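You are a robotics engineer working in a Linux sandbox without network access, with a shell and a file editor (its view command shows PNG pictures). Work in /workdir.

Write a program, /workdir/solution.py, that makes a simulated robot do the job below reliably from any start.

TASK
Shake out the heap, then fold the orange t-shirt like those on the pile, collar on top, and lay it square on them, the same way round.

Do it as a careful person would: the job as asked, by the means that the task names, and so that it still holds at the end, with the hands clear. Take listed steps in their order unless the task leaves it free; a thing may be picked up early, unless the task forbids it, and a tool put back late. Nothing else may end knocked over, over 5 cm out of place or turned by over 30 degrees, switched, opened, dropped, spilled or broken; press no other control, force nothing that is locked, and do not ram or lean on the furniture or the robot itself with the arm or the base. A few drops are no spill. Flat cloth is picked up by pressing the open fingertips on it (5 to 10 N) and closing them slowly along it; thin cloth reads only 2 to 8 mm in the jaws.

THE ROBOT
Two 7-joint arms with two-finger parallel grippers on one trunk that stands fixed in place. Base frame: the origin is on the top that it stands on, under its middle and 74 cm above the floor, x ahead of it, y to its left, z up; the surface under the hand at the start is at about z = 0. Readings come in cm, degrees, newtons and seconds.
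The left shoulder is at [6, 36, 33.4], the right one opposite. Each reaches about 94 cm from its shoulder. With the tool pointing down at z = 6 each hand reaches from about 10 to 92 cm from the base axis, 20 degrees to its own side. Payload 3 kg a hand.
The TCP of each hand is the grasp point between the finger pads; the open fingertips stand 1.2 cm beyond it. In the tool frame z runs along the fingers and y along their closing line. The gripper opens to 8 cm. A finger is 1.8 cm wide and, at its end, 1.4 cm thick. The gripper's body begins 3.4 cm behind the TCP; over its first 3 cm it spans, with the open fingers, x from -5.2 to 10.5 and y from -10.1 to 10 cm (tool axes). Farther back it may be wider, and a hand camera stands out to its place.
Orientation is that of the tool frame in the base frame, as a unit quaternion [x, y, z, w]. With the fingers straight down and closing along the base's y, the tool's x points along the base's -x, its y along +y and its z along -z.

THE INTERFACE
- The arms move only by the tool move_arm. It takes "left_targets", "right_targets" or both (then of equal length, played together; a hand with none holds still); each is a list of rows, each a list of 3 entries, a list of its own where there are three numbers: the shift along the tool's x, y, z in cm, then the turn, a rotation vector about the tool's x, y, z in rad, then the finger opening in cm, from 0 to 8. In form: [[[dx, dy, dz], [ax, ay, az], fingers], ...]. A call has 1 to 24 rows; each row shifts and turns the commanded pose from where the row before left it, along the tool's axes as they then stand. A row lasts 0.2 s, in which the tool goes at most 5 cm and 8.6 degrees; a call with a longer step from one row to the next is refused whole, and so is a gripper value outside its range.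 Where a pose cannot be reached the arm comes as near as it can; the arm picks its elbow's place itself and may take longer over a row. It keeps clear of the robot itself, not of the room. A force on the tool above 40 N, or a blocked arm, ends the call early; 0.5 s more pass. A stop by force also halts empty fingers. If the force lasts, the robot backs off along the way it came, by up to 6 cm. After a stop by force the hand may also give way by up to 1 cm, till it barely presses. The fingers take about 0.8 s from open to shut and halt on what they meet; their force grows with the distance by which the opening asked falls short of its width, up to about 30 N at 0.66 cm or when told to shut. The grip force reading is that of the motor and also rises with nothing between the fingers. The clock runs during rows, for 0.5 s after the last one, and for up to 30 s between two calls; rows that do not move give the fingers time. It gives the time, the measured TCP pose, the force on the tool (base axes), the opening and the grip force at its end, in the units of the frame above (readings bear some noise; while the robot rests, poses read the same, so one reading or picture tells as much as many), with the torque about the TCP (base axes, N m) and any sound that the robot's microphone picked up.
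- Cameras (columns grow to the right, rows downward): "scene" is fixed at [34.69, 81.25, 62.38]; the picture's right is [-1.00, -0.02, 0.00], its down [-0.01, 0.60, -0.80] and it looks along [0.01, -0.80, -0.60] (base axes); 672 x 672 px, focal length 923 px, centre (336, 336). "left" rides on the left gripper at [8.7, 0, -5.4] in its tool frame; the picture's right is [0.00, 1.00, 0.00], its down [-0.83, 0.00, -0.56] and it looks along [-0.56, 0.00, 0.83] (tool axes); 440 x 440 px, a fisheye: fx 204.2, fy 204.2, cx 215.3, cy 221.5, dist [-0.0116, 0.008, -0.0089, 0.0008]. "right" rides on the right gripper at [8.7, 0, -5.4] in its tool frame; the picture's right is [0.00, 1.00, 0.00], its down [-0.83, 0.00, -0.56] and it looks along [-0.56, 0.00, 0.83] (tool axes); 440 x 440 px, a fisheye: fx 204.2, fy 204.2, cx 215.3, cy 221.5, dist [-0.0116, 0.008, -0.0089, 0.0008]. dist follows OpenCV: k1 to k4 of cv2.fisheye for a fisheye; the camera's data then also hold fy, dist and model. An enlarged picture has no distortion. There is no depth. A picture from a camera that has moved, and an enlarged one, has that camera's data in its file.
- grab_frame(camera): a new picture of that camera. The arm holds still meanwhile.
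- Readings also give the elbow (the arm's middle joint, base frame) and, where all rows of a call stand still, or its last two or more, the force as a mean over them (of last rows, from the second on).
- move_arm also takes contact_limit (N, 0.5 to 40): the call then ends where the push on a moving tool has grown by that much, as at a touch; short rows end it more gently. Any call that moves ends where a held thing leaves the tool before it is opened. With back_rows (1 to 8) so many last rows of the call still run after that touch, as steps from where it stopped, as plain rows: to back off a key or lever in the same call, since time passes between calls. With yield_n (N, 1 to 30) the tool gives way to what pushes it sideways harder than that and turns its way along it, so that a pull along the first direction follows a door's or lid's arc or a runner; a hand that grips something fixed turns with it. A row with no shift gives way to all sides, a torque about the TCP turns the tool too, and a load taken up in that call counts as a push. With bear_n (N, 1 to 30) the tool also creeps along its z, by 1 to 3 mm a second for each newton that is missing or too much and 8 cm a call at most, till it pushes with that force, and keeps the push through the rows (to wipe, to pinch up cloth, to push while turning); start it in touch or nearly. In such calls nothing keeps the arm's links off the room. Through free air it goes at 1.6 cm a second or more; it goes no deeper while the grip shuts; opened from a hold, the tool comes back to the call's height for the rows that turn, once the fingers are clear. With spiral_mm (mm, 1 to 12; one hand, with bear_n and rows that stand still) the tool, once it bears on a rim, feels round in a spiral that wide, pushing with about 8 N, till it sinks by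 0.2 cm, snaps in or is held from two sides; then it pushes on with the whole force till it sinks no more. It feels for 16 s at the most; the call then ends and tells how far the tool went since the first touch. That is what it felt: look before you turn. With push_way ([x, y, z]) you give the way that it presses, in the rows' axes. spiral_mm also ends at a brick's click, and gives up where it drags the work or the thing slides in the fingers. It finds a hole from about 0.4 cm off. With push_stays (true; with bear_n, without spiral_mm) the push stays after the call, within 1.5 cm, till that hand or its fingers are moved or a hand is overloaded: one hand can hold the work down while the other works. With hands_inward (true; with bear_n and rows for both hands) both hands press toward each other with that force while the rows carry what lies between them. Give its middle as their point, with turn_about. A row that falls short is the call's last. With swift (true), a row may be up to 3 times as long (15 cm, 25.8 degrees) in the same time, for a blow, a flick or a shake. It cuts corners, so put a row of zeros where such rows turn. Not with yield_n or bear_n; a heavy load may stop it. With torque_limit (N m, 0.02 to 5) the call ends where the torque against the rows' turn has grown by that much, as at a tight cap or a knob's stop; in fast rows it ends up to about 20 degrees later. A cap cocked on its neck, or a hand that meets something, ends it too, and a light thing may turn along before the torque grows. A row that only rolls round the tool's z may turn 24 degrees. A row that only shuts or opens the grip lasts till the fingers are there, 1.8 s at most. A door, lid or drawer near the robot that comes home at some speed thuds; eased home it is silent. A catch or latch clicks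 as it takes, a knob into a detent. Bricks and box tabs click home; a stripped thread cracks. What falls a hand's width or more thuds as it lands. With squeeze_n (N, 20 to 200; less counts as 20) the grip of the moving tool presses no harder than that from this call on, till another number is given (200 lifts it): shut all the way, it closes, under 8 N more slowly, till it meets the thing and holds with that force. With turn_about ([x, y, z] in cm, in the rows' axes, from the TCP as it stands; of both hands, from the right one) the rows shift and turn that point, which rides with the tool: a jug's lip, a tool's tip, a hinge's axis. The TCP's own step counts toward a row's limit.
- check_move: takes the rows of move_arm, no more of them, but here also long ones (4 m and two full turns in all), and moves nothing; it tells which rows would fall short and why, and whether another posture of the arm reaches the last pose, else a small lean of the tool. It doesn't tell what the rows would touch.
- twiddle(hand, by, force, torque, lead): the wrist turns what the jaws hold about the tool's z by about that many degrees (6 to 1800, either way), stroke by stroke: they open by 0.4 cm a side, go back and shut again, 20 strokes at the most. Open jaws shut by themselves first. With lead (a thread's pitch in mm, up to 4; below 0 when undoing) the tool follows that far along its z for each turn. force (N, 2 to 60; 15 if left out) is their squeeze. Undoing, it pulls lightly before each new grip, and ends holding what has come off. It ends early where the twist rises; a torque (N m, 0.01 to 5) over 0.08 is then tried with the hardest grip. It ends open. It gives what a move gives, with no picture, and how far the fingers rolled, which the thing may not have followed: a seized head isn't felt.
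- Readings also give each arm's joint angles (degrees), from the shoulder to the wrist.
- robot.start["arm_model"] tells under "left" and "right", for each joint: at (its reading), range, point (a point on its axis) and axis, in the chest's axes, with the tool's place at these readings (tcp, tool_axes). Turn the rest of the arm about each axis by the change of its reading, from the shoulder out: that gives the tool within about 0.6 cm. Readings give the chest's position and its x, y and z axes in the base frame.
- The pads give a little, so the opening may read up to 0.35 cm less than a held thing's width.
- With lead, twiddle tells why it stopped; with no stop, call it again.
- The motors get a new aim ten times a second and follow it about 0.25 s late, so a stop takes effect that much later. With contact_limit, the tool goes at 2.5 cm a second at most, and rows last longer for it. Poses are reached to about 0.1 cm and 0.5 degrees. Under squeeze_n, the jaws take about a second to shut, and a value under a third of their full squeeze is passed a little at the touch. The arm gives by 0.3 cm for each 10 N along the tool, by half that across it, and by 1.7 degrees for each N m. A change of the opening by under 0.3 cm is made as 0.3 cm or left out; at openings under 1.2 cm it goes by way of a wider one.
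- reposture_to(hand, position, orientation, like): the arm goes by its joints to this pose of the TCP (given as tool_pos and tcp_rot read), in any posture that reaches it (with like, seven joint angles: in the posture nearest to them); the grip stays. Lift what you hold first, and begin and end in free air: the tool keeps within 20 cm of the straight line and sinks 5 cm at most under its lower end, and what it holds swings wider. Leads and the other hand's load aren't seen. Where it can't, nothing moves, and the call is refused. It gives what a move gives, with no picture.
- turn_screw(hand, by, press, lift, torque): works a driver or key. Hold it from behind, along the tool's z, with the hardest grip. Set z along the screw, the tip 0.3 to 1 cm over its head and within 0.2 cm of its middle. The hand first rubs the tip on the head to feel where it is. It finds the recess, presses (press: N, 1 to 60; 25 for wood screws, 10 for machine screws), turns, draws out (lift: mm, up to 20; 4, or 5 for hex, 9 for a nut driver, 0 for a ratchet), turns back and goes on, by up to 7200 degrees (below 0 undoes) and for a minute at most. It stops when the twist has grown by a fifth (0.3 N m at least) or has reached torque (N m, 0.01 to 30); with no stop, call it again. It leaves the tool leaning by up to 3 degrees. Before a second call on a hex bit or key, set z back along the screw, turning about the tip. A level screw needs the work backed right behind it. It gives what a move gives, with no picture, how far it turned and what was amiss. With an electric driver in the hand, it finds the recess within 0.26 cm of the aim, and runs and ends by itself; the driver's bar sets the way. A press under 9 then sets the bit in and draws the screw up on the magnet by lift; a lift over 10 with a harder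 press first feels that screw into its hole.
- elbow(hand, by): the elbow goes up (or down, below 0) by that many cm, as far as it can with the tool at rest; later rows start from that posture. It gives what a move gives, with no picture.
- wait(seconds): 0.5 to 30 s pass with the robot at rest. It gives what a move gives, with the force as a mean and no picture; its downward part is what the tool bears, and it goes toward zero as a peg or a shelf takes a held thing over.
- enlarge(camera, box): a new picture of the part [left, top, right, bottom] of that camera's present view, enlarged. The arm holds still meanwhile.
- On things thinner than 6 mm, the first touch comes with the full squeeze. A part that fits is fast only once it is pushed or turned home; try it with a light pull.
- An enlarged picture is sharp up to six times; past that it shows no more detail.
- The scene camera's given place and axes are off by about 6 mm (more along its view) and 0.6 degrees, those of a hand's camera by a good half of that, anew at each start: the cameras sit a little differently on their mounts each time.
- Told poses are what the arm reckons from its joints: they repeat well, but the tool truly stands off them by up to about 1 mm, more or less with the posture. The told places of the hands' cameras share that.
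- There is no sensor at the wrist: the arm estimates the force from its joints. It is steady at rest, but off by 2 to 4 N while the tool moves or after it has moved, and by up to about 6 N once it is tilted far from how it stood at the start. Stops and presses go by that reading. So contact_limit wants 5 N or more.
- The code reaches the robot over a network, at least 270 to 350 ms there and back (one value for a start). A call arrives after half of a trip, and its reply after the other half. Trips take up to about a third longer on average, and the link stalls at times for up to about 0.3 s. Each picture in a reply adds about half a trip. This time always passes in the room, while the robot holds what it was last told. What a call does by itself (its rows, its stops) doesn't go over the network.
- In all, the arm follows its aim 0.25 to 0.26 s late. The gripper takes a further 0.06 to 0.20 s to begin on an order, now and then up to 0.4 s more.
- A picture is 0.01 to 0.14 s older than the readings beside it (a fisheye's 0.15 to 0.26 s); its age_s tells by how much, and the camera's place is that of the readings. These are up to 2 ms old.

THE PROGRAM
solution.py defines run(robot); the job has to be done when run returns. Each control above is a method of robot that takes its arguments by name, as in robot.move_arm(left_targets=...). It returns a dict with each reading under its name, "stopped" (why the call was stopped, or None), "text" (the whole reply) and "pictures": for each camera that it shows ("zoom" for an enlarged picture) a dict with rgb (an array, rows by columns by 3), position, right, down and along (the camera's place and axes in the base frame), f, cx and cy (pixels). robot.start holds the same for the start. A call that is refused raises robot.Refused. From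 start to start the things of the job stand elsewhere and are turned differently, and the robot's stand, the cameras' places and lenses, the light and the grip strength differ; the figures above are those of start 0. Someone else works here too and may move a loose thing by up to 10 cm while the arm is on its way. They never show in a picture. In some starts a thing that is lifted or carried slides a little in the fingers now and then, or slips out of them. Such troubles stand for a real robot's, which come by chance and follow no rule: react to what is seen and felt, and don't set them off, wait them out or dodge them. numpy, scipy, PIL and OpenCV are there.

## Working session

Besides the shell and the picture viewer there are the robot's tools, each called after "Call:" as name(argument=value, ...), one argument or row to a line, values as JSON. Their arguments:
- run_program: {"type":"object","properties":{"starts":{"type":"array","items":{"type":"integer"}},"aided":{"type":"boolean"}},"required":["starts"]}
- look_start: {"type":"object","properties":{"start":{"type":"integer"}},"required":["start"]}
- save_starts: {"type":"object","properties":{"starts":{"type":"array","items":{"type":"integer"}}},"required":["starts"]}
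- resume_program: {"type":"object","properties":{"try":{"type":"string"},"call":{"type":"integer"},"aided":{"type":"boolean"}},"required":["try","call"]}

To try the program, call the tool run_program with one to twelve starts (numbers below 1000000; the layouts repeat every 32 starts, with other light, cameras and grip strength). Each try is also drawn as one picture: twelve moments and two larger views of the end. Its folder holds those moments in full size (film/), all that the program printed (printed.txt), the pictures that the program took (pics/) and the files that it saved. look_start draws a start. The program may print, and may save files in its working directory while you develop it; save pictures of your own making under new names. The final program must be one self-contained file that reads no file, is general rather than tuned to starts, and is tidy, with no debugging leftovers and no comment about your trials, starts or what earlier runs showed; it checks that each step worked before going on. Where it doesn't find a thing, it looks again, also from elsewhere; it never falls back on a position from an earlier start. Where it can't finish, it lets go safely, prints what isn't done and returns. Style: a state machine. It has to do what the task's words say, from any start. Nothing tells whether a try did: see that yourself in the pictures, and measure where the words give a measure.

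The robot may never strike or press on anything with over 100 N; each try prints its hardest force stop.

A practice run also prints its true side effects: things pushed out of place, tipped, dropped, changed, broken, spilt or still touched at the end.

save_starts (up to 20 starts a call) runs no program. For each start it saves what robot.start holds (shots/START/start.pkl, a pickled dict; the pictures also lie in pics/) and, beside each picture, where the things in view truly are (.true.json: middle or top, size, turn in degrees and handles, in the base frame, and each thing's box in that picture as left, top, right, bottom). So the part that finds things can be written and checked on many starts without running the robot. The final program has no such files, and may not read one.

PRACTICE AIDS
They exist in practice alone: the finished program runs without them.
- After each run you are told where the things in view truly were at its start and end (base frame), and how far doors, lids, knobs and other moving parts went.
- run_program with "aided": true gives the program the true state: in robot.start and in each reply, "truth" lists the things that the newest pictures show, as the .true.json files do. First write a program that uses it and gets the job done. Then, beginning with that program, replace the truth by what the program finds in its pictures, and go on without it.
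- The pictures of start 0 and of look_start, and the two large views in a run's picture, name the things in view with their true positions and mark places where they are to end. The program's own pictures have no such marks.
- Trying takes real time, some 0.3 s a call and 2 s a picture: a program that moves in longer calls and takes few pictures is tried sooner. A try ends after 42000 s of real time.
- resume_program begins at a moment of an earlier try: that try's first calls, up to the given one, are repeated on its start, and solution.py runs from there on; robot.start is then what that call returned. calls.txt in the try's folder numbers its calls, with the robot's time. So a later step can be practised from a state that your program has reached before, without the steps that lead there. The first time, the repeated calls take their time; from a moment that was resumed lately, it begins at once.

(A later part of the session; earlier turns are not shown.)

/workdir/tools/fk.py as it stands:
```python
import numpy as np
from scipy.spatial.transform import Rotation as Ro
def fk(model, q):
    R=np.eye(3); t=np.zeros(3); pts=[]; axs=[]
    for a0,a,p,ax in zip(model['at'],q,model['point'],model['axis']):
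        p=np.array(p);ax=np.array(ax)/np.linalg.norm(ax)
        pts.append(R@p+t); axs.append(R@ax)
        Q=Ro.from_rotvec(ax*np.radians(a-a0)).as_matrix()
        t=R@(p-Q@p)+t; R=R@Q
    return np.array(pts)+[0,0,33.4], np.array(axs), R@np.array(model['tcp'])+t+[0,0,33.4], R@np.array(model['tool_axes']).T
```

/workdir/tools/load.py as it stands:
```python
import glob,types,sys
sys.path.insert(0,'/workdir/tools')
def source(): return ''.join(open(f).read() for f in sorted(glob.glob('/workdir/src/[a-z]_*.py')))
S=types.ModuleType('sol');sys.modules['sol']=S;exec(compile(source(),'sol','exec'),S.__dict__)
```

```bash
cd /workdir; sed -n 330,700p src/d_task.py
```

```text
        self.history, self.handle = [], None
        self.carry(plan[1:-1])
        self.shake()
        self.carry([{h: aim.to(aim.place + [0, 2, -12]) for h, aim in hanging.items()},
                    {h: aim.to(aim.place + [0, 2, 6]) for h, aim in drawn_out.items()}, drawn_out])
        self.let_go(drawn_out)
        self.shirt_near = vec(x, end + 22)
        return "inspect"

    def shake_open(self):
        """Holds the shirt up by two ends, shakes it open, and lays it down away from the robot."""
        ends = dict(zip(HANDS, self.ends))
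        inward = {h: self.shirt.inward(ends[h]) for h in HANDS}
        grips = {h: self.off_the_pile(ends[h] + 2.4 * inward[h], inward[h]) for h in HANDS}
        # Close to the wall, there is room only for the gripper's narrow side.
        closing = {h: bearing(inward[h]) if grips[h][0] < self.room.wall - 9.5 else 0.0 for h in HANDS}
        span = min(np.linalg.norm(grips["left"] - grips["right"]) + 0.5, SLEEVE_SPAN - 3)
        turns = {h: wrapped(-SIDE[h] * 90 - bearing(inward[h])) for h in HANDS}
        y = max(0.0, self.pile_edge() + 22)
        far = min(60.0, self.room.wall - 11)

        def plan_for(yaws, share, near):
            after = {h: yaws[h] + share * turns[h] for h in HANDS}
            lay = [(max(near + 5, 32), 50), (near, 35), (far, max(near + 33 - far, 7)), (far, 7)]
            return ([{h: Aim(at(grips[h], PRESS_HEIGHT), yaws[h], 4.0, exact=True) for h in HANDS}]
                    + [pair(x, y, z, span, after) for x, z in lay])

        choices = list(product(turns_of(closing), (1, 0.4), (0, 3, 6)))
        plan = self.easiest([plan_for(yaws, share, np.clip(far - 24, 18, 31) + more) for yaws, share, more in choices],
                            [20 * (1 - share) + 3 * more for _, share, more in choices])
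        self.take(plan)
        self.carry([{h: aim.to(at(aim.place, 20), gap=0.0) for h, aim in plan[0].items()}, plan[1]])
        self.shake()
        self.carry(plan[2:])
        self.let_go(HANDS)
        self.shirt_near = vec((plan[2]["left"].place[0] + far) / 2 + 2, y)
        return "inspect"

    def turn_over(self):
        """Shakes the shirt by its sides at the hem, and spreads it back up with the collar toward the robot."""
        hem, outline = self.hem, self.shirt.outline
        outward = {h: SIDE[h] * leftward(left_of(hem.up)) for h in HANDS}
        grips = {}
        for hand in HANDS:
            beside = hem.middle + HEM_MARGIN * hem.up + (hem.width / 2 + 1) * outward[hand]
            grips[hand] = outline[np.argmin(np.linalg.norm(outline - beside, axis=1))] - EDGE_BITE * outward[hand]
        span = np.linalg.norm(grips["left"] - grips["right"]) - 2 * EDGE_DRIFT + 0.6
        turn = wrapped(90 - bearing(outward["left"]))
        # The hands swivel with the held corners, first into the hanging cloth's plane, so that these don't twist.
        swivels = (90, 180) if hem.up[0] > 0 else (-90, 0)
        hang = hem.length - HEM_MARGIN - 1.8
        far = min(max(self.room.wall - 12, 49), self.room.wall - 4.3, 60)

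        def plan_for(yaws, share, near):
            hanging, laid = ({h: yaws[h] + turn + SIDE[h] * share * swivel for h in HANDS} for swivel in swivels)
            y = max(0.0, self.pile_edge() + 20, self.pile_edge(near + 8, near + 32) + 27)
            # The collar touches down at near and stays there, unless there is room to draw the shirt farther.
            swing = [(max(29 - near, 12), 13), (3, 4), (0, 2), (5, -2.5), (13, -9)]
            # What there is no room for is turned back at the hem.
            spare = max(near + hang - far, 0)
            return ([{h: Aim(at(grips[h], PRESS_HEIGHT), yaws[h], 3.5, exact=True, drift=-EDGE_DRIFT * outward[h])
                      for h in HANDS}]
                    + [pair(near + x, y, hang + z, span + 1.6, hanging) for x, z in swing]
                    + [pair(far, y, 3.0 + spare, span, laid), pair(far - max(spare - 3, 0), y, 2.6, span, laid)])

        choices = list(product(turns_of(dict.fromkeys(HANDS, closing_along(outward["left"]))), (1, 0.75, 0),
                               (0, 1.5, 3, 5, 8)))
        plan = self.easiest([plan_for(yaws, share, max(7.0, far - hang - 7) + more) for yaws, share, more in choices],
                            [40 * (1 - share) + 5 * more for _, share, more in choices])
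        self.take(plan)
        self.carry([{h: aim.to(at(self.arms.place(h)[:2] + 6 * hem.up, 22), gap=0.0,
                               yaw=(aim.yaw + plan[1][h].yaw) / 2) for h, aim in plan[0].items()}, plan[1]])
        self.shake()
        self.carry([plan[2], {**plan[3], "rows": 3}, {**plan[3], "rows": 2}], speed=3.5)
        self.carry(plan[4:], speed=9.5, swift=True)
        self.let_go(HANDS)
        self.spread = Spread(np.mean([plan[-2][h].place[:2] for h in HANDS], 0) - [hang, 0], vec(1, 0))
        self.shirt_near = self.spread.place(SHIRT_LENGTH / 2, 0)
        self.left_to_do = "the shirt is not folded or laid on the pile"
        return "inspect_sides"

    # ------------------------------------------------------------ states: folding

    def inspect_sides(self):
        """Looks at the shirt lying back up, and chooses whether to lay it anew or what to fold."""
        since_laid = list(takewhile(lambda step: step != "turn_over", self.history[::-1]))
        folds = {side: since_laid.count(f"fold_side {side}") for side in HANDS}
        shirt = self.find_shirt(0.6 + 0.15 * sum(map(bool, folds.values())))
        reach = {side: self.fold_line(side, SHIRT_LENGTH) if folds[side] else SHIRT_HALF_WIDTH - 0.5 for side in HANDS}
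        self.spread = spread = fit_spread(shirt, self.spread, (reach["left"] - reach["right"]) / 2)
        self.shirt_near = spread.place(spread.length / 2, 0)
        if find_sun(shirt) is not None and not since_laid:
            return self.start_afresh(spread.place(CUFF_DOWN, CUFF_ASIDE))
        if spread.length < 30 or abs(bearing(spread.down)) > 20 or self.troubles > 3:
            return self.start_afresh(spread.place(CUFF_DOWN, -CUFF_ASIDE))
        askew = not spread.collar_shows or abs(bearing(spread.down)) > 9
        if askew and not since_laid and self.history.count("turn_over") < 3:
            length = min(spread.length, self.room.wall - 3 - spread.top[0])
            self.hem = Hem(spread.place(length, 0), -spread.down, 2 * SHIRT_HALF_WIDTH, length=max(length, 41))
            return "turn_over"
        for self.side in HANDS:
            if self.overhangs(self.side) and folds[self.side] < 3:
                return "fold_side"
        return "fold_hem"

    def fold_side(self):
        """Folds what lies beyond one side's fold line onto the back, one hand at the hem and one at the cuff."""
        spread, way = self.spread, SIDE[self.side]

        def plan_for(points, yaws):
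            grips, ends = {}, {}
            for hand, (down, aside) in points.items():
                line = self.fold_line(self.side, down)
                end = min(2 * line - (aside - EDGE_BITE - EDGE_DRIFT), line - 3)
                grips[hand] = Aim(at(spread.place(down, way * (aside - EDGE_BITE)), PRESS_HEIGHT), yaws[hand], 3.5,
                                  exact=True, drift=-EDGE_DRIFT * way * left_of(spread.down))
                ends[hand] = Aim(at(spread.place(down, way * end), 2.8 - 0.2 * way), yaws[hand], 0.0)
            return [grips] + arc(grips, ends, 2)

        points = self.overhangs(self.side)
        choices = [(hands, yaws) for hands in [("left",), ("right",), *permutations(HANDS)][:2 * len(points)]
                   for yaws in turns_of(dict.fromkeys(hands, bearing(spread.down)))]
        plan = self.easiest([plan_for(dict(zip(hands, points)), yaws) for hands, yaws in choices],
                            [20 * (len(points) - len(hands)) for hands, _ in choices])
        self.take(plan)
        self.carry(arc(self.arms.aims, plan[-1], 8))
        self.let_go(plan[0])
        return "inspect_sides"

    def fold_hem(self):
        """Folds the strip's lower half up over the back. It is taken by its end, or by its sides near the wall."""
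        spread, pile = self.spread, self.room.pile
        outward = {h: SIDE[h] * left_of(spread.down) for h in HANDS}

        def plan_for(grips, yaws, reach, aside, height):
            """reach: the distances down the shirt at which it is taken and let go add up to this."""
            grips = {h: replace(grip, yaw=yaws[h]) for h, grip in grips.items()}
            down = np.mean([spread.local(grip.place[:2] + grip.drift)[0] for grip in grips.values()])
            ends = {h: Aim(at(spread.place(reach - down, SIDE[h] * aside), height), yaws[h], 0.0,
                           tuple(SPLAY * outward[h] + 15 * spread.down)) for h in HANDS}
            return [grips] + arc(grips, ends, 2)

        def side_grips(skew, down):
            closing = left_of(heading(bearing(spread.down) + skew))
            drifts = {h: -SIDE[h] * closing for h in HANDS}
            edges = {h: self.edge(h, down, down - 1, down + 1)[1] for h in HANDS}
            return {h: Aim(at(spread.place(down - drifts[h] @ spread.down, SIDE[h] * (edges[h] - 0.9)), 2.7), 0.0, 5.0,
                           tuple(10 * outward[h]), True, drifts[h]) for h in HANDS}

        plans, drawbacks = [], []
        if self.room_at_the_hem():
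            low = spread.length - END_BITE
            edges = [self.edge(h, low, low - 1, low + 1)[1] for h in HANDS]
            span = np.clip(sum(edges) - 4.6, 11, 12.5)
            grips = self.end_grips(spread.place(low, (edges[0] - edges[1]) / 2), spread.down, span, 2.7, 5)
            for yaws in turns_of(dict.fromkeys(HANDS, closing_along(spread.down))):
                plans.append(plan_for(grips, yaws, 2 * pile.length + 3.6, span / 2 + 0.4, 4.8))
                drawbacks.append(0)
        lowest = min(spread.length - 2.8, self.room.wall - 6.0 - spread.top[0])
        for skew, less in product((-42, 42, -28, 28), (0, 1.5, 3, 4.5)):
            grips = side_grips(skew, lowest - less)
            for yaws in turns_of(dict.fromkeys(HANDS, bearing(spread.down) + skew)):
                plans.append(plan_for(grips, yaws, 2 * pile.length + 6.3, pile.width / 2 - 1.9, 4.2))
                drawbacks.append(40 + 3 * less)
        plan = self.easiest(plans, drawbacks)
        self.take(plan, least=0.3, force=8.0)
        self.carry(arc(self.arms.aims, plan[-1], 14), speed=4.0)
        self.let_go(HANDS)
        self.shirt_near = spread.place(pile.length / 2, 0)
        self.left_to_do = "the shirt is folded but not laid on the pile"
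        return "inspect_packet"

    # ------------------------------------------------------------ states: laying it on the pile

    def inspect_packet(self):
        """Measures the pile once more, and the folded shirt lying face down."""
        with suppress(Trouble):
            self.find_pile()
        pile, shirt = self.room.pile, self.find_shirt(1.3)
        self.packet = packet = box_around(shirt, -self.spread.down)
        if pile.covers(packet.centre):
            return "check"
        if packet.length > 30 and self.history.count("fold_hem") < 3:
            return "inspect_sides"
        if (abs(packet.length - pile.length - PILE_RIM) < 3.5 and abs(packet.width - pile.width) < 4
                and packet.excess(shirt.outline) < 4 and self.troubles <= 3):
            return "stack"
        return self.start_afresh(packet.place(packet.length / 2, packet.width / 2))

    def stack(self):
        """Lifts the folded shirt by its fold, and lays it on the pile collar first, which turns its front up."""
        packet, pile = self.packet, self.room.pile
        floor = PILE_HEIGHT * pile.covers(packet.centre)
        span, hang = np.clip(packet.width - 4.8, 12, 13.5), packet.length - 0.5
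        across = leftward(left_of(packet.forward))
        fold = self.end_grips(packet.centre, -packet.forward, span, floor + 2.8, 5 if floor else 10)
        turn = wrapped(bearing(pile.forward) - bearing(packet.forward), 180)

        def over_pile(ahead, z, yaws):
            places = {h: pile.place(ahead - pile.length / 2, SIDE[h] * (span / 2 + 0.4)) for h in HANDS}
            reach = np.linalg.norm(places["left"] - self.room.shoulders["left"][:2])
            cramped = max(places["left"][0] - self.room.wall + 8, places["right"][0] - self.room.wall + 8,
                          1.3 * (reach - 88), 0)
            return {h: Aim(at(places[h] - cramped * pile.forward, PILE_HEIGHT + z), yaws[h] + turn, 0.0,
                           tuple(SPLAY * SIDE[h] * left_of(pile.forward))) for h in HANDS}

        def plan_for(yaws, early):
            grips = {h: replace(grip, yaw=yaws[h]) for h, grip in fold.items()}
            lift = [{h: aim.to(at(aim.place[:2] + aim.drift + back * packet.forward + 0.4 * SIDE[h] * across, z),
                               gap=0.0, lean=tuple(SPLAY * SIDE[h] * across)) for h, aim in grips.items()}
                    for back, z in ((1.5, floor + 10), (6.5, floor + 19), (3.5, PILE_HEIGHT + hang + 3))]
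            lay = [(hang + 2.5, hang + 3), (hang + 1.5, hang + 0.3), (hang - 2.5, hang - 2.2), (hang - 9, hang - 9),
                   (6.2 + early, 5.6 + early), (3.4 + early, 3.2 + early)]
            return [grips] + lift + [over_pile(ahead, z, yaws) for ahead, z in lay]

        choices = list(product(turns_of(dict.fromkeys(HANDS, closing_along(packet.forward))), (0, 1.3, 2.6, 4)))
        plan = self.easiest([plan_for(*choice) for choice in choices], [5 * early for _, early in choices])
        self.take(plan, least=0.5, force=9.0)
        self.carry(plan[1:5], speed=4.0)
        self.carry(plan[5:], slack=4.0, speed=3.0)
        self.shirt_near, self.last_look = pile.centre, "check"
        self.let_go(HANDS, 3.5)
        return "check"

    def check(self):
        """Compares the laid shirt with the pile under it."""
        pile = self.room.pile
        shirt = self.find_shirt(PILE_HEIGHT + 1.8)
        self.packet = laid = box_around(shirt, pile.forward)
        sizes = vec(laid.length - pile.length, laid.width - pile.width) - PILE_RIM
        edges = np.abs(pile.local(laid.centre)) + np.abs(sizes) / 2
        askew = abs(wrapped(bearing(laid.forward) - bearing(pile.forward)))
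        # The print lies at its place only if the front is smooth and the collar is neither bent down nor aside.
        sun = find_sun(shirt)
        smooth = sun is not None and np.abs(laid.local(sun) - [laid.length / 2 - SUN_DOWN, 0]).max() < 1.6
        neat = smooth and np.abs(sizes).max() < 1.9 and laid.excess(shirt.outline) < 1.5
        if neat and edges.max() < 2.0 and askew < 8:
            self.left_to_do = None
            return "done"
        self.left_to_do = "the shirt does not lie neat and square on the pile"
        if neat and self.history.count("stack") < 3:
            return "stack"
        if self.arms.readings["time_s"] > TIME_FOR_FRESH_STARTS:
            return "done"
        return self.start_afresh(laid.place(laid.length / 2, -laid.width / 2))

    # ------------------------------------------------------------ states: trouble

    def recover(self):
        """Takes whatever is still held back the way it came, lets go, and has the shirt looked at again."""
        trail, self.trail = self.trail, []
        if trail and any(self.arms.gap(hand) > 0.05 for hand in trail[0]):
            reached = np.argmin([sum(np.linalg.norm(aim.place - self.arms.place(h)) for h, aim in step.items())
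                                 for step in trail])
            self.arms.move(trail[max(reached - 1, 0)::-1])
        busy = [hand for hand in HANDS if self.arms.gap(hand) < 2.5 or self.arms.place(hand)[2] < 10]
        if busy:
            with suppress(Trouble):
                self.arms.move([{h: self.arms.aims[h].to(self.arms.place(h) + [0, 0, 1]) for h in busy}], keep_lean=True)
            self.let_go(busy)
        return self.last_look

    def give_up(self):
        """Opens the hands where they are and lifts them clear."""
        for hand in HANDS:
            with suppress(Trouble):
                self.let_go([hand])
        return "done"

    def run(self, state="survey"):
        while state != "done":
            if state in self.LOOKING_STATES:
                self.last_look = state
                if self.troubles > 12 or (self.arms.readings["time_s"] > TIME_LIMIT and state != "check"):
                    state = "give_up"
            try:
                following = getattr(self, state)()
                if state not in self.LOOKING_STATES and state != "recover":
                    self.history.append(f"{state} {self.side}" if state == "fold_side" else state)
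                    self.troubles = 0
            except Trouble as trouble:
                print(f"{state}: {trouble}")
                self.troubles += 1
                following = "recover" if self.troubles <= 14 else "give_up"
            state = following
        print(f"Not done: {self.left_to_do}." if self.left_to_do else "The shirt lies folded on the pile.")


def run(robot):
    Job(robot).run()
```

```bash
cd /workdir; cat src/b_vision.py
```

```text
# ---------------------------------------------------------------- seeing

def project(camera, points):
    """Pixel columns and rows of base-frame points; far outside where they can't be seen."""
    rays = np.asarray(points, float) - camera["position"]
    x, y, z = (rays @ np.asarray(camera[axis]) for axis in ("right", "down", "along"))
    if camera.get("model") == "fisheye":
        radius = np.hypot(x, y) + 1e-9
        angle = np.arctan2(radius, z)
        bent = angle * np.polyval([*camera["dist"][::-1], 1.0], angle ** 2) / radius
        u, v, unseen = camera["f"] * bent * x, camera["fy"] * bent * y, angle > 1.05
    else:
        depth = np.maximum(z, 1e-6)
        u, v, unseen = camera["f"] * x / depth, camera["f"] * y / depth, z <= 0
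    return np.where(unseen, -1e3, u + camera["cx"]), np.where(unseen, -1e3, v + camera["cy"])


class PlanView:
    """A picture redrawn as seen from straight above, true for things at one height.

    Rows run along x, columns along y. Colours are judged against the bare table's.
    """
    SCALE = 6.0

    def __init__(self, picture, height, box, table_colour=None):
        x0, x1, y0, y1 = box
        self.origin = vec(x0, y0)
        self.xs = np.arange(x0, x1, 1 / self.SCALE)
        self.ys = np.arange(y0, y1, 1 / self.SCALE)
        x, y = np.meshgrid(self.xs, self.ys, indexing="ij")
        u, v = project(picture, np.stack([x, y, np.full_like(x, height)], -1))
        rows, columns = picture["rgb"].shape[:2]
        self.seen = (u >= 0) & (v >= 0) & (u <= columns - 1) & (v <= rows - 1)
        self.rgb = cv2.remap(np.ascontiguousarray(picture["rgb"]), u.astype("f4"), v.astype("f4"),
                             cv2.INTER_LINEAR, borderMode=cv2.BORDER_REPLICATE)
        smooth = cv2.GaussianBlur(self.rgb.astype("f4"), (0, 0), 1.0) + 2
        self.table_colour = np.median(smooth[self.seen], 0) if table_colour is None else table_colour
        self.red, self.green, self.blue = np.moveaxis(np.log(smooth / self.table_colour), -1, 0)

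    def orange(self):
        return self.seen & (self.red - self.green > 0.42)

    def yellow(self):
        return self.seen & (self.green - self.blue > 0.55) & (self.red - self.green < 0.42)

    def teal(self):
        return self.seen & (self.green - (self.red + self.blue) / 2 > 0.085) & (self.red < self.green - 0.06)

    def places(self, mask):
        return self.origin + np.argwhere(mask) / self.SCALE

    def pixels(self, places):
        return (np.asarray(places) - self.origin) * self.SCALE

    def blobs(self, mask, least_area):
        """The connected patches of a mask, largest first, without holes or specks."""
        disc = cv2.getStructuringElement(cv2.MORPH_ELLIPSE, (3, 3))
        mask = cv2.morphologyEx(mask.astype("u1"), cv2.MORPH_OPEN, disc)
        mask = cv2.morphologyEx(mask, cv2.MORPH_CLOSE, disc, iterations=2)
        contours, _ = cv2.findContours(mask, cv2.RETR_EXTERNAL, cv2.CHAIN_APPROX_NONE)
        shapes = [Shape(self, contour) for contour in contours
                  if cv2.contourArea(contour) > least_area * self.SCALE ** 2]
        return sorted(shapes, key=lambda shape: -shape.area)


class Shape:
    """A patch in a plan view, with its outline running anticlockwise in even steps."""
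    STEP = 0.25

    def __init__(self, view, contour):
        self.view = view
        self.mask = cv2.drawContours(np.zeros(view.seen.shape, "u1"), [contour], 0, 1, -1) > 0
        self.points = view.places(self.mask)
        self.area = len(self.points) / view.SCALE ** 2
        self.centre = self.points.mean(0)
        line = view.origin + contour[:, 0, ::-1] / view.SCALE
        if cv2.contourArea(line.astype("f4"), oriented=True) < 0:
            line = line[::-1]
        line = ndimage.gaussian_filter1d(line, 1.5, axis=0, mode="wrap")
        line = np.vstack([line, line[:1]])
        run = np.r_[0, np.cumsum(np.linalg.norm(np.diff(line, axis=0), axis=1))]
        even = np.arange(0, run[-1], self.STEP)
        self.outline = np.stack([np.interp(even, run, line[:, k]) for k in (0, 1)], 1)
        inside, outside = ndimage.distance_transform_edt(self.mask), ndimage.distance_transform_edt(~self.mask)
        self.depths = (inside - outside - np.where(self.mask, 0.5, -0.5)) / view.SCALE

    def depth(self, places):
        """How far inside the outline the places lie (below 0: outside)."""
        pixels = self.view.pixels(places)
        return ndimage.map_coordinates(self.depths, np.atleast_2d(pixels).T, order=1, mode="nearest")

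    def along(self, distance):
        """For each outline point, the point that far on along the outline."""
        return np.roll(self.outline, -round(distance / self.STEP), axis=0)

    def turning(self, reach):
        """How sharply the outline bends at each point, judged over that reach; convex is above 0."""
        before, after = self.outline - self.along(-reach), self.along(reach) - self.outline
        cross = before[:, 0] * after[:, 1] - before[:, 1] * after[:, 0]
        return np.degrees(np.arctan2(cross, (before * after).sum(1)))

    def corners(self, reach=3.0, least_turn=45.0):
        """Indices of the outline's convex corners."""
        turning = self.turning(reach)
        peak = ndimage.maximum_filter1d(turning, 2 * round(reach / self.STEP) + 1, mode="wrap")
        return np.flatnonzero((turning >= peak) & (turning > least_turn))

    def inward(self, corner, reach=6.0):
        """The way from a corner into the cloth behind it."""
        return unit(self.points[np.linalg.norm(self.points - corner, axis=1) < reach].mean(0) - corner)

    def farthest(self, way):
        return self.outline[np.argmax(self.outline @ way)]


@dataclass
class Box:
    """A folded shirt's footprint; forward points to its collar."""
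    centre: np.ndarray
    forward: np.ndarray
    length: float
    width: float

    def place(self, ahead, aside):
        return self.centre + ahead * self.forward + aside * left_of(self.forward)

    def local(self, places):
        return (np.asarray(places)[..., :2] - self.centre) @ np.stack([self.forward, left_of(self.forward)], 1)

    def excess(self, places):
        """How far the farthest of these places lies outside the box."""
        return float(np.max(np.abs(self.local(places)) - vec(self.length, self.width) / 2))

    def covers(self, place):
        return self.excess(place) < 0

    def corners(self):
        return np.array([self.place(a * self.length / 2, b * self.width / 2) for a in (1, -1) for b in (1, -1)])


def box_around(shape, forward):
    """The box round a folded shirt, squared up with its two long sides."""
    forward = unit(forward)
    for _ in range(3):
        axes = np.stack([forward, left_of(forward)], 1)
        ahead, aside = ((shape.outline - shape.centre) @ axes).T
        middle = np.abs(ahead - (ahead.max() + ahead.min()) / 2) < 0.33 * np.ptp(ahead)
        sides = [np.polyfit(ahead[middle & half], aside[middle & half], 1) for half in (aside > 0, aside < 0)]
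        (slope_left, left), (slope_right, right) = sides
        forward = unit(forward + (slope_left + slope_right) / 2 * left_of(forward))
    core = np.abs(aside - (left + right) / 2) < 0.4 * (left - right)
    front, back = ahead.max(), np.median(ahead[core & (ahead < 0)])
    centre = shape.centre + axes @ [(front + back) / 2, (left + right) / 2]
    return Box(centre, axes[:, 0], front - back, left - right)


def find_pile(view):
    """The top shirt of the pile. Its collar is at the end where the shoulders cut the corners off."""
    shapes = view.blobs(view.teal(), 250)
    if not shapes:
        return None
    shape = shapes[0]
    _, (a, b), angle = cv2.minAreaRect(shape.outline.astype("f4"))
    axis = heading(angle if a > b else angle + 90)
    ahead = shape.points @ axis
    if np.sum(ahead > ahead.max() - 1.5) > np.sum(ahead < ahead.min() + 1.5):
        axis = -axis
    box = box_around(shape, axis)
    return box if shape.area > 0.85 * box.length * box.width else None


def table_end(view, axis, way):
    """Where the blue top gives way to wall or floor, going along a base axis (way: 1 or -1)."""
    things = ndimage.binary_dilation(view.orange() | view.teal() | (view.green < -0.9), iterations=4)
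    pallor = np.ma.array(2 * (view.red - view.blue) + view.green, mask=things | ~view.seen)
    profile = np.ma.median(pallor, axis=1 - axis).filled(np.nan)[::way]
    places = (view.xs, view.ys)[axis][::way]
    step = np.nan_to_num(profile[10:] - profile[:-10])
    if step.max() < 0.35:
        return None
    first = np.argmax(step > 0.35)
    near = profile[first:first + 22]
    return float(places[first + np.argmax(near > (near[0] + np.nanmedian(near[-6:])) / 2)])


@dataclass
class Hem:
    """A straight, square end as wide as the shirt. up points from it into the shirt."""
    middle: np.ndarray
    up: np.ndarray
    width: float
    error: float = 0.0
    length: float = SHIRT_LENGTH    # of the cloth from there to the collar


def find_hems(shape):
    """The outline's ends that look like the hem, best first."""
    outline, hems = shape.outline, []
    corners = shape.corners(3.0, 40)
    for i in corners:
        for j in corners:
            edge = np.roll(outline, -i, axis=0)[:(j - i) % len(outline) + 1]
            if not 24 < np.linalg.norm(edge[-1] - edge[0]) < 35 or len(edge) * Shape.STEP > 40:
                continue
            core = edge[10:-10]
            way = np.linalg.svd(core - core.mean(0), full_matrices=False)[2][0]
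            way = way * np.sign(way @ (edge[-1] - edge[0]))
            axes = np.stack([way, left_of(way)], 1)
            steps = np.arange(10, 30)
            first, second = ((outline[k % len(outline)] - core.mean(0)) @ axes for k in (i - steps, j + steps))
            if min(first[-1, 1], second[-1, 1]) < 5.0:
                continue
            low, high = np.median(first[:, 0]), np.median(second[:, 0])
            ends = [core.mean(0) + side * way for side in (low, high)]
            error = (np.abs((core - core.mean(0)) @ axes[:, 1]).max() + np.ptp(first[:, 0]) / 2
                     + np.ptp(second[:, 0]) / 2 + abs(high - low - 2 * SHIRT_HALF_WIDTH) / 2
                     + np.maximum(-shape.depth(ends) - 0.8, 0).sum())
            hems.append(Hem((ends[0] + ends[1]) / 2, axes[:, 1], high - low, error))
    return sorted(hems, key=lambda hem: hem.error)


@dataclass
class Spread:
    """The shirt lying straight: the middle between its collar's points, and the way to its hem."""
    top: np.ndarray
    down: np.ndarray
    length: float = SHIRT_LENGTH
    collar_shows: bool = False

    def place(self, down, aside):
        return self.top + np.multiply.outer(down, self.down) + np.multiply.outer(aside, left_of(self.down))

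    def local(self, places):
        return ((np.asarray(places) - self.top) @ np.stack([self.down, left_of(self.down)], 1)).T


def find_collar(shape, down):
    """The middle between the collar's two points: a shallow notch at the top end, between sloping shoulders."""
    hull = cv2.convexHull(shape.outline.astype("f4"))[:, 0].astype(float)
    notches = []
    for a, b in zip(hull, np.roll(hull, -1, axis=0)):
        middle, inward = (a + b) / 2, left_of(unit(b - a))
        notch = -shape.depth(middle)[0]
        shoulders = -shape.depth([middle + 8 * way * unit(b - a) for way in (1, -1)])
        if 6.5 < np.linalg.norm(b - a) < 11.5 and inward @ down > 0.9 and 0.25 < notch < 1.8 and shoulders.min() > 0.7:
            notches.append((notch, middle))
    return max(notches, key=lambda found: found[0])[1] if notches else None


def fit_spread(shape, guess, offset=0.0):
    """Finds the collar, and aims the middle line from there between the sides at the far end.

    offset tells how far the middle between the sides lies to the left of the shirt's own middle.
    """
    collar = find_collar(shape, guess.down)
    down, aside = guess.local(shape.points)
    top = collar
    if collar is None:
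        top = guess.place(down.min(), 0 if guess.collar_shows else aside[down < down.min() + 3].mean())
    lower = np.abs(down - down.max() + 6.5) < 3
    end = guess.place(down[lower].mean(), aside[lower].mean() - offset)
    spread = Spread(top, unit(end - top), collar_shows=guess.collar_shows or collar is not None)
    down, aside = spread.local(shape.outline)
    return replace(spread, length=float(np.median(down[down > down.max() - 3])))


def find_sun(shape):
    """The middle of the print's yellow sun, if the shirt shows its front."""
    points = shape.view.places(shape.view.yellow() & ndimage.binary_erosion(shape.mask, iterations=4))
    return np.median(points, 0) if len(points) > 1.5 * PlanView.SCALE ** 2 else None


def far_ends(shape):
    """The two points of the outline that lie farthest apart, the left one first."""
    hull = cv2.convexHull(shape.outline.astype("f4"))[:, 0].astype(float)
    apart = np.linalg.norm(hull[:, None] - hull[None], axis=2)
    ends = hull[list(np.unravel_index(apart.argmax(), apart.shape))]
    return ends[np.argsort(-ends[:, 1])]


def next_ends(shape):
    """For a shirt that was laid out askew: the corner that hung lowest, and the held end farther from it."""
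    turning = shape.turning(3.0)
    lowest = shape.outline[np.argmax(0.08 * turning - shape.outline[:, 0])]
    held = max((shape.farthest(vec(0.8, side)) for side in (1, -1)), key=lambda end: np.linalg.norm(end - lowest))
    return np.array(sorted([lowest, held], key=lambda end: -end[1]))


def flaps(shape):
    """Sharp corners that stand out of the outline, as cuffs do, best first.

    Each comes with the way along its straighter edge and the way from that edge into the cloth.
    """
    sharpness = np.minimum(shape.turning(2.0), shape.turning(4.0))
    found = []
    for index in shape.corners(2.0, 35):
        corner = shape.outline[index]
        edges = []
        for way in (1, -1):
            run = shape.outline[(index + way * np.arange(2, 28)) % len(shape.outline)]
            along = unit(run[-1] - run[0])
            edges.append((np.abs((run - run[0]) @ left_of(along)).max(), along, way * left_of(along)))
        _, along, inward = min(edges, key=lambda edge: edge[0])
        found.append((sharpness[index] + 3 * np.linalg.norm(corner - shape.centre), corner, along, inward))
    return [flap[1:] for flap in sorted(found, key=lambda flap: -flap[0])]
```

```bash
cd /workdir; ls; ls tools; cat tools/build.py; cat tools/x_var.py; ls runs 2>/dev/null | tail -15; cat tools/att.py
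```

```text
pics
runs
shots
solution.py
src
src_v1
src_v2
src_v3
src_v4
src_v5
src_v6
start0
tools
viz
__pycache__
armlog.py
att.py
build.py
chain.py
corner.py
data.py
dev.py
final.py
fk.py
geo.py
hooks.py
lay.py
lay2.py
layouts.py
load.py
mock.py
mockall.sh
mont.py
pinches.py
raw.py
replan.py
rows.py
show.py
sub.py
t_corners.py
t_edges.py
t_inspect.py
t_joint.py
t_joint2.py
t_lump.py
t_neck.py
t_survey.py
tops.py
x_base.py
x_pinch.py
x_scene.py
x_self.py
x_spike.py
x_stack.py
x_var.py
import glob,sys
# build.py final | build.py "dict(stop=[..],resume=('013_start0',24))" [extra.py]
src=''.join(open(f).read() for f in sorted(glob.glob('/workdir/src/[a-z]_*.py')))
if sys.argv[1]!='final':
    src+=open('/workdir/tools/hooks.py').read().replace('__CFG__',sys.argv[1])
    for f in sys.argv[2:]: src+=open(f).read()
open('/workdir/solution.py','w').write(src);compile(src,'s','exec');print(len(src.split('\n')),'lines')
RELAY_HIDDEN = START in (386, 391, 406)
LOOSE = START in (384, 387, 391, 393, 398, 413)
say('variant relay', RELAY_HIDDEN, 'loose', LOOSE)
def setup(job, spy):
    inner = job.stack
    def stack():
        if LOOSE and not job.troubles: BALLS_APART[21, 21] -= 5
        try: return inner()
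        finally: BALLS_APART[21, 21] = 11.4
    job.stack = stack
026_start400
026_start406
026_start413
027_start416
027_start417
027_start419
027_start420
027_start424
027_start425
027_start426
027_start428
027_start433
027_start435
027_start437
027_start445
# att.py RUN STATE [starts] : pose, yaw and lean per call
import re,glob,pickle,numpy as np,sys
sys.path.insert(0,'/workdir/tools')
from fk import fk
from load import S
M=pickle.load(open('/workdir/shots/0/start.pkl','rb'))['arm_model']
def calls(d):
    for l in open(d+'/log.txt'):
        m=re.findall(r'([LR])\(([^)]*)\) g([\d.]+) F\(([^)]*)\) J\(([^)]*)\)',l)
        if len(m)<2: continue
        o=dict(n=int(l.split()[0]),tag=l.split()[1],name=l.split()[2],t=float(l.split()[3][2:]),rows=int(l.split()[4][2:]),rest=l.split(')')[-1] if 'stopped' not in l and '[(' not in l else l[l.index('J(',l.index('R('))+20:].strip()[:200])
        for h,(_,p,g,F,J) in zip(S.HANDS,m):
            v=lambda s:np.array([float(x) for x in s.split(',')]);J=v(J);R=fk(M[h],list(J)+[0]*(7-len(J)))[3];up=-R[:,2]
            lean=S.unit(up[:2])*np.degrees(np.arccos(min(1,up[2])));yaw=-S.bearing((S.attitude(0,lean).T@R)[:,0])
            o[h]=dict(p=v(p),g=float(g),F=v(F),J=J,lean=lean,yaw=yaw,R=R)
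        yield o
def line(o): return '%3d %5.1f n%-2d '%(o['n'],o['t'],o['rows'])+' | '.join('(%4.1f,%5.1f,%4.1f) y%4.0f l(%3.0f,%3.0f) g%.2f F(%4.1f,%4.1f,%4.1f)'%(*o[h]['p'],o[h]['yaw'],*o[h]['lean'],o[h]['g'],*o[h]['F']) for h in S.HANDS)+o['rest'].rstrip()
if __name__=='__main__':
    st=[int(a) for a in sys.argv[3:]]
    for d in sorted(glob.glob(f'/workdir/runs/{sys.argv[1]}_start*')):
        if st and int(d.split('start')[1]) not in st: continue
        print('#',d[-8:])
        for o in calls(d):
            if o['tag']==sys.argv[2]: print(line(o))
```

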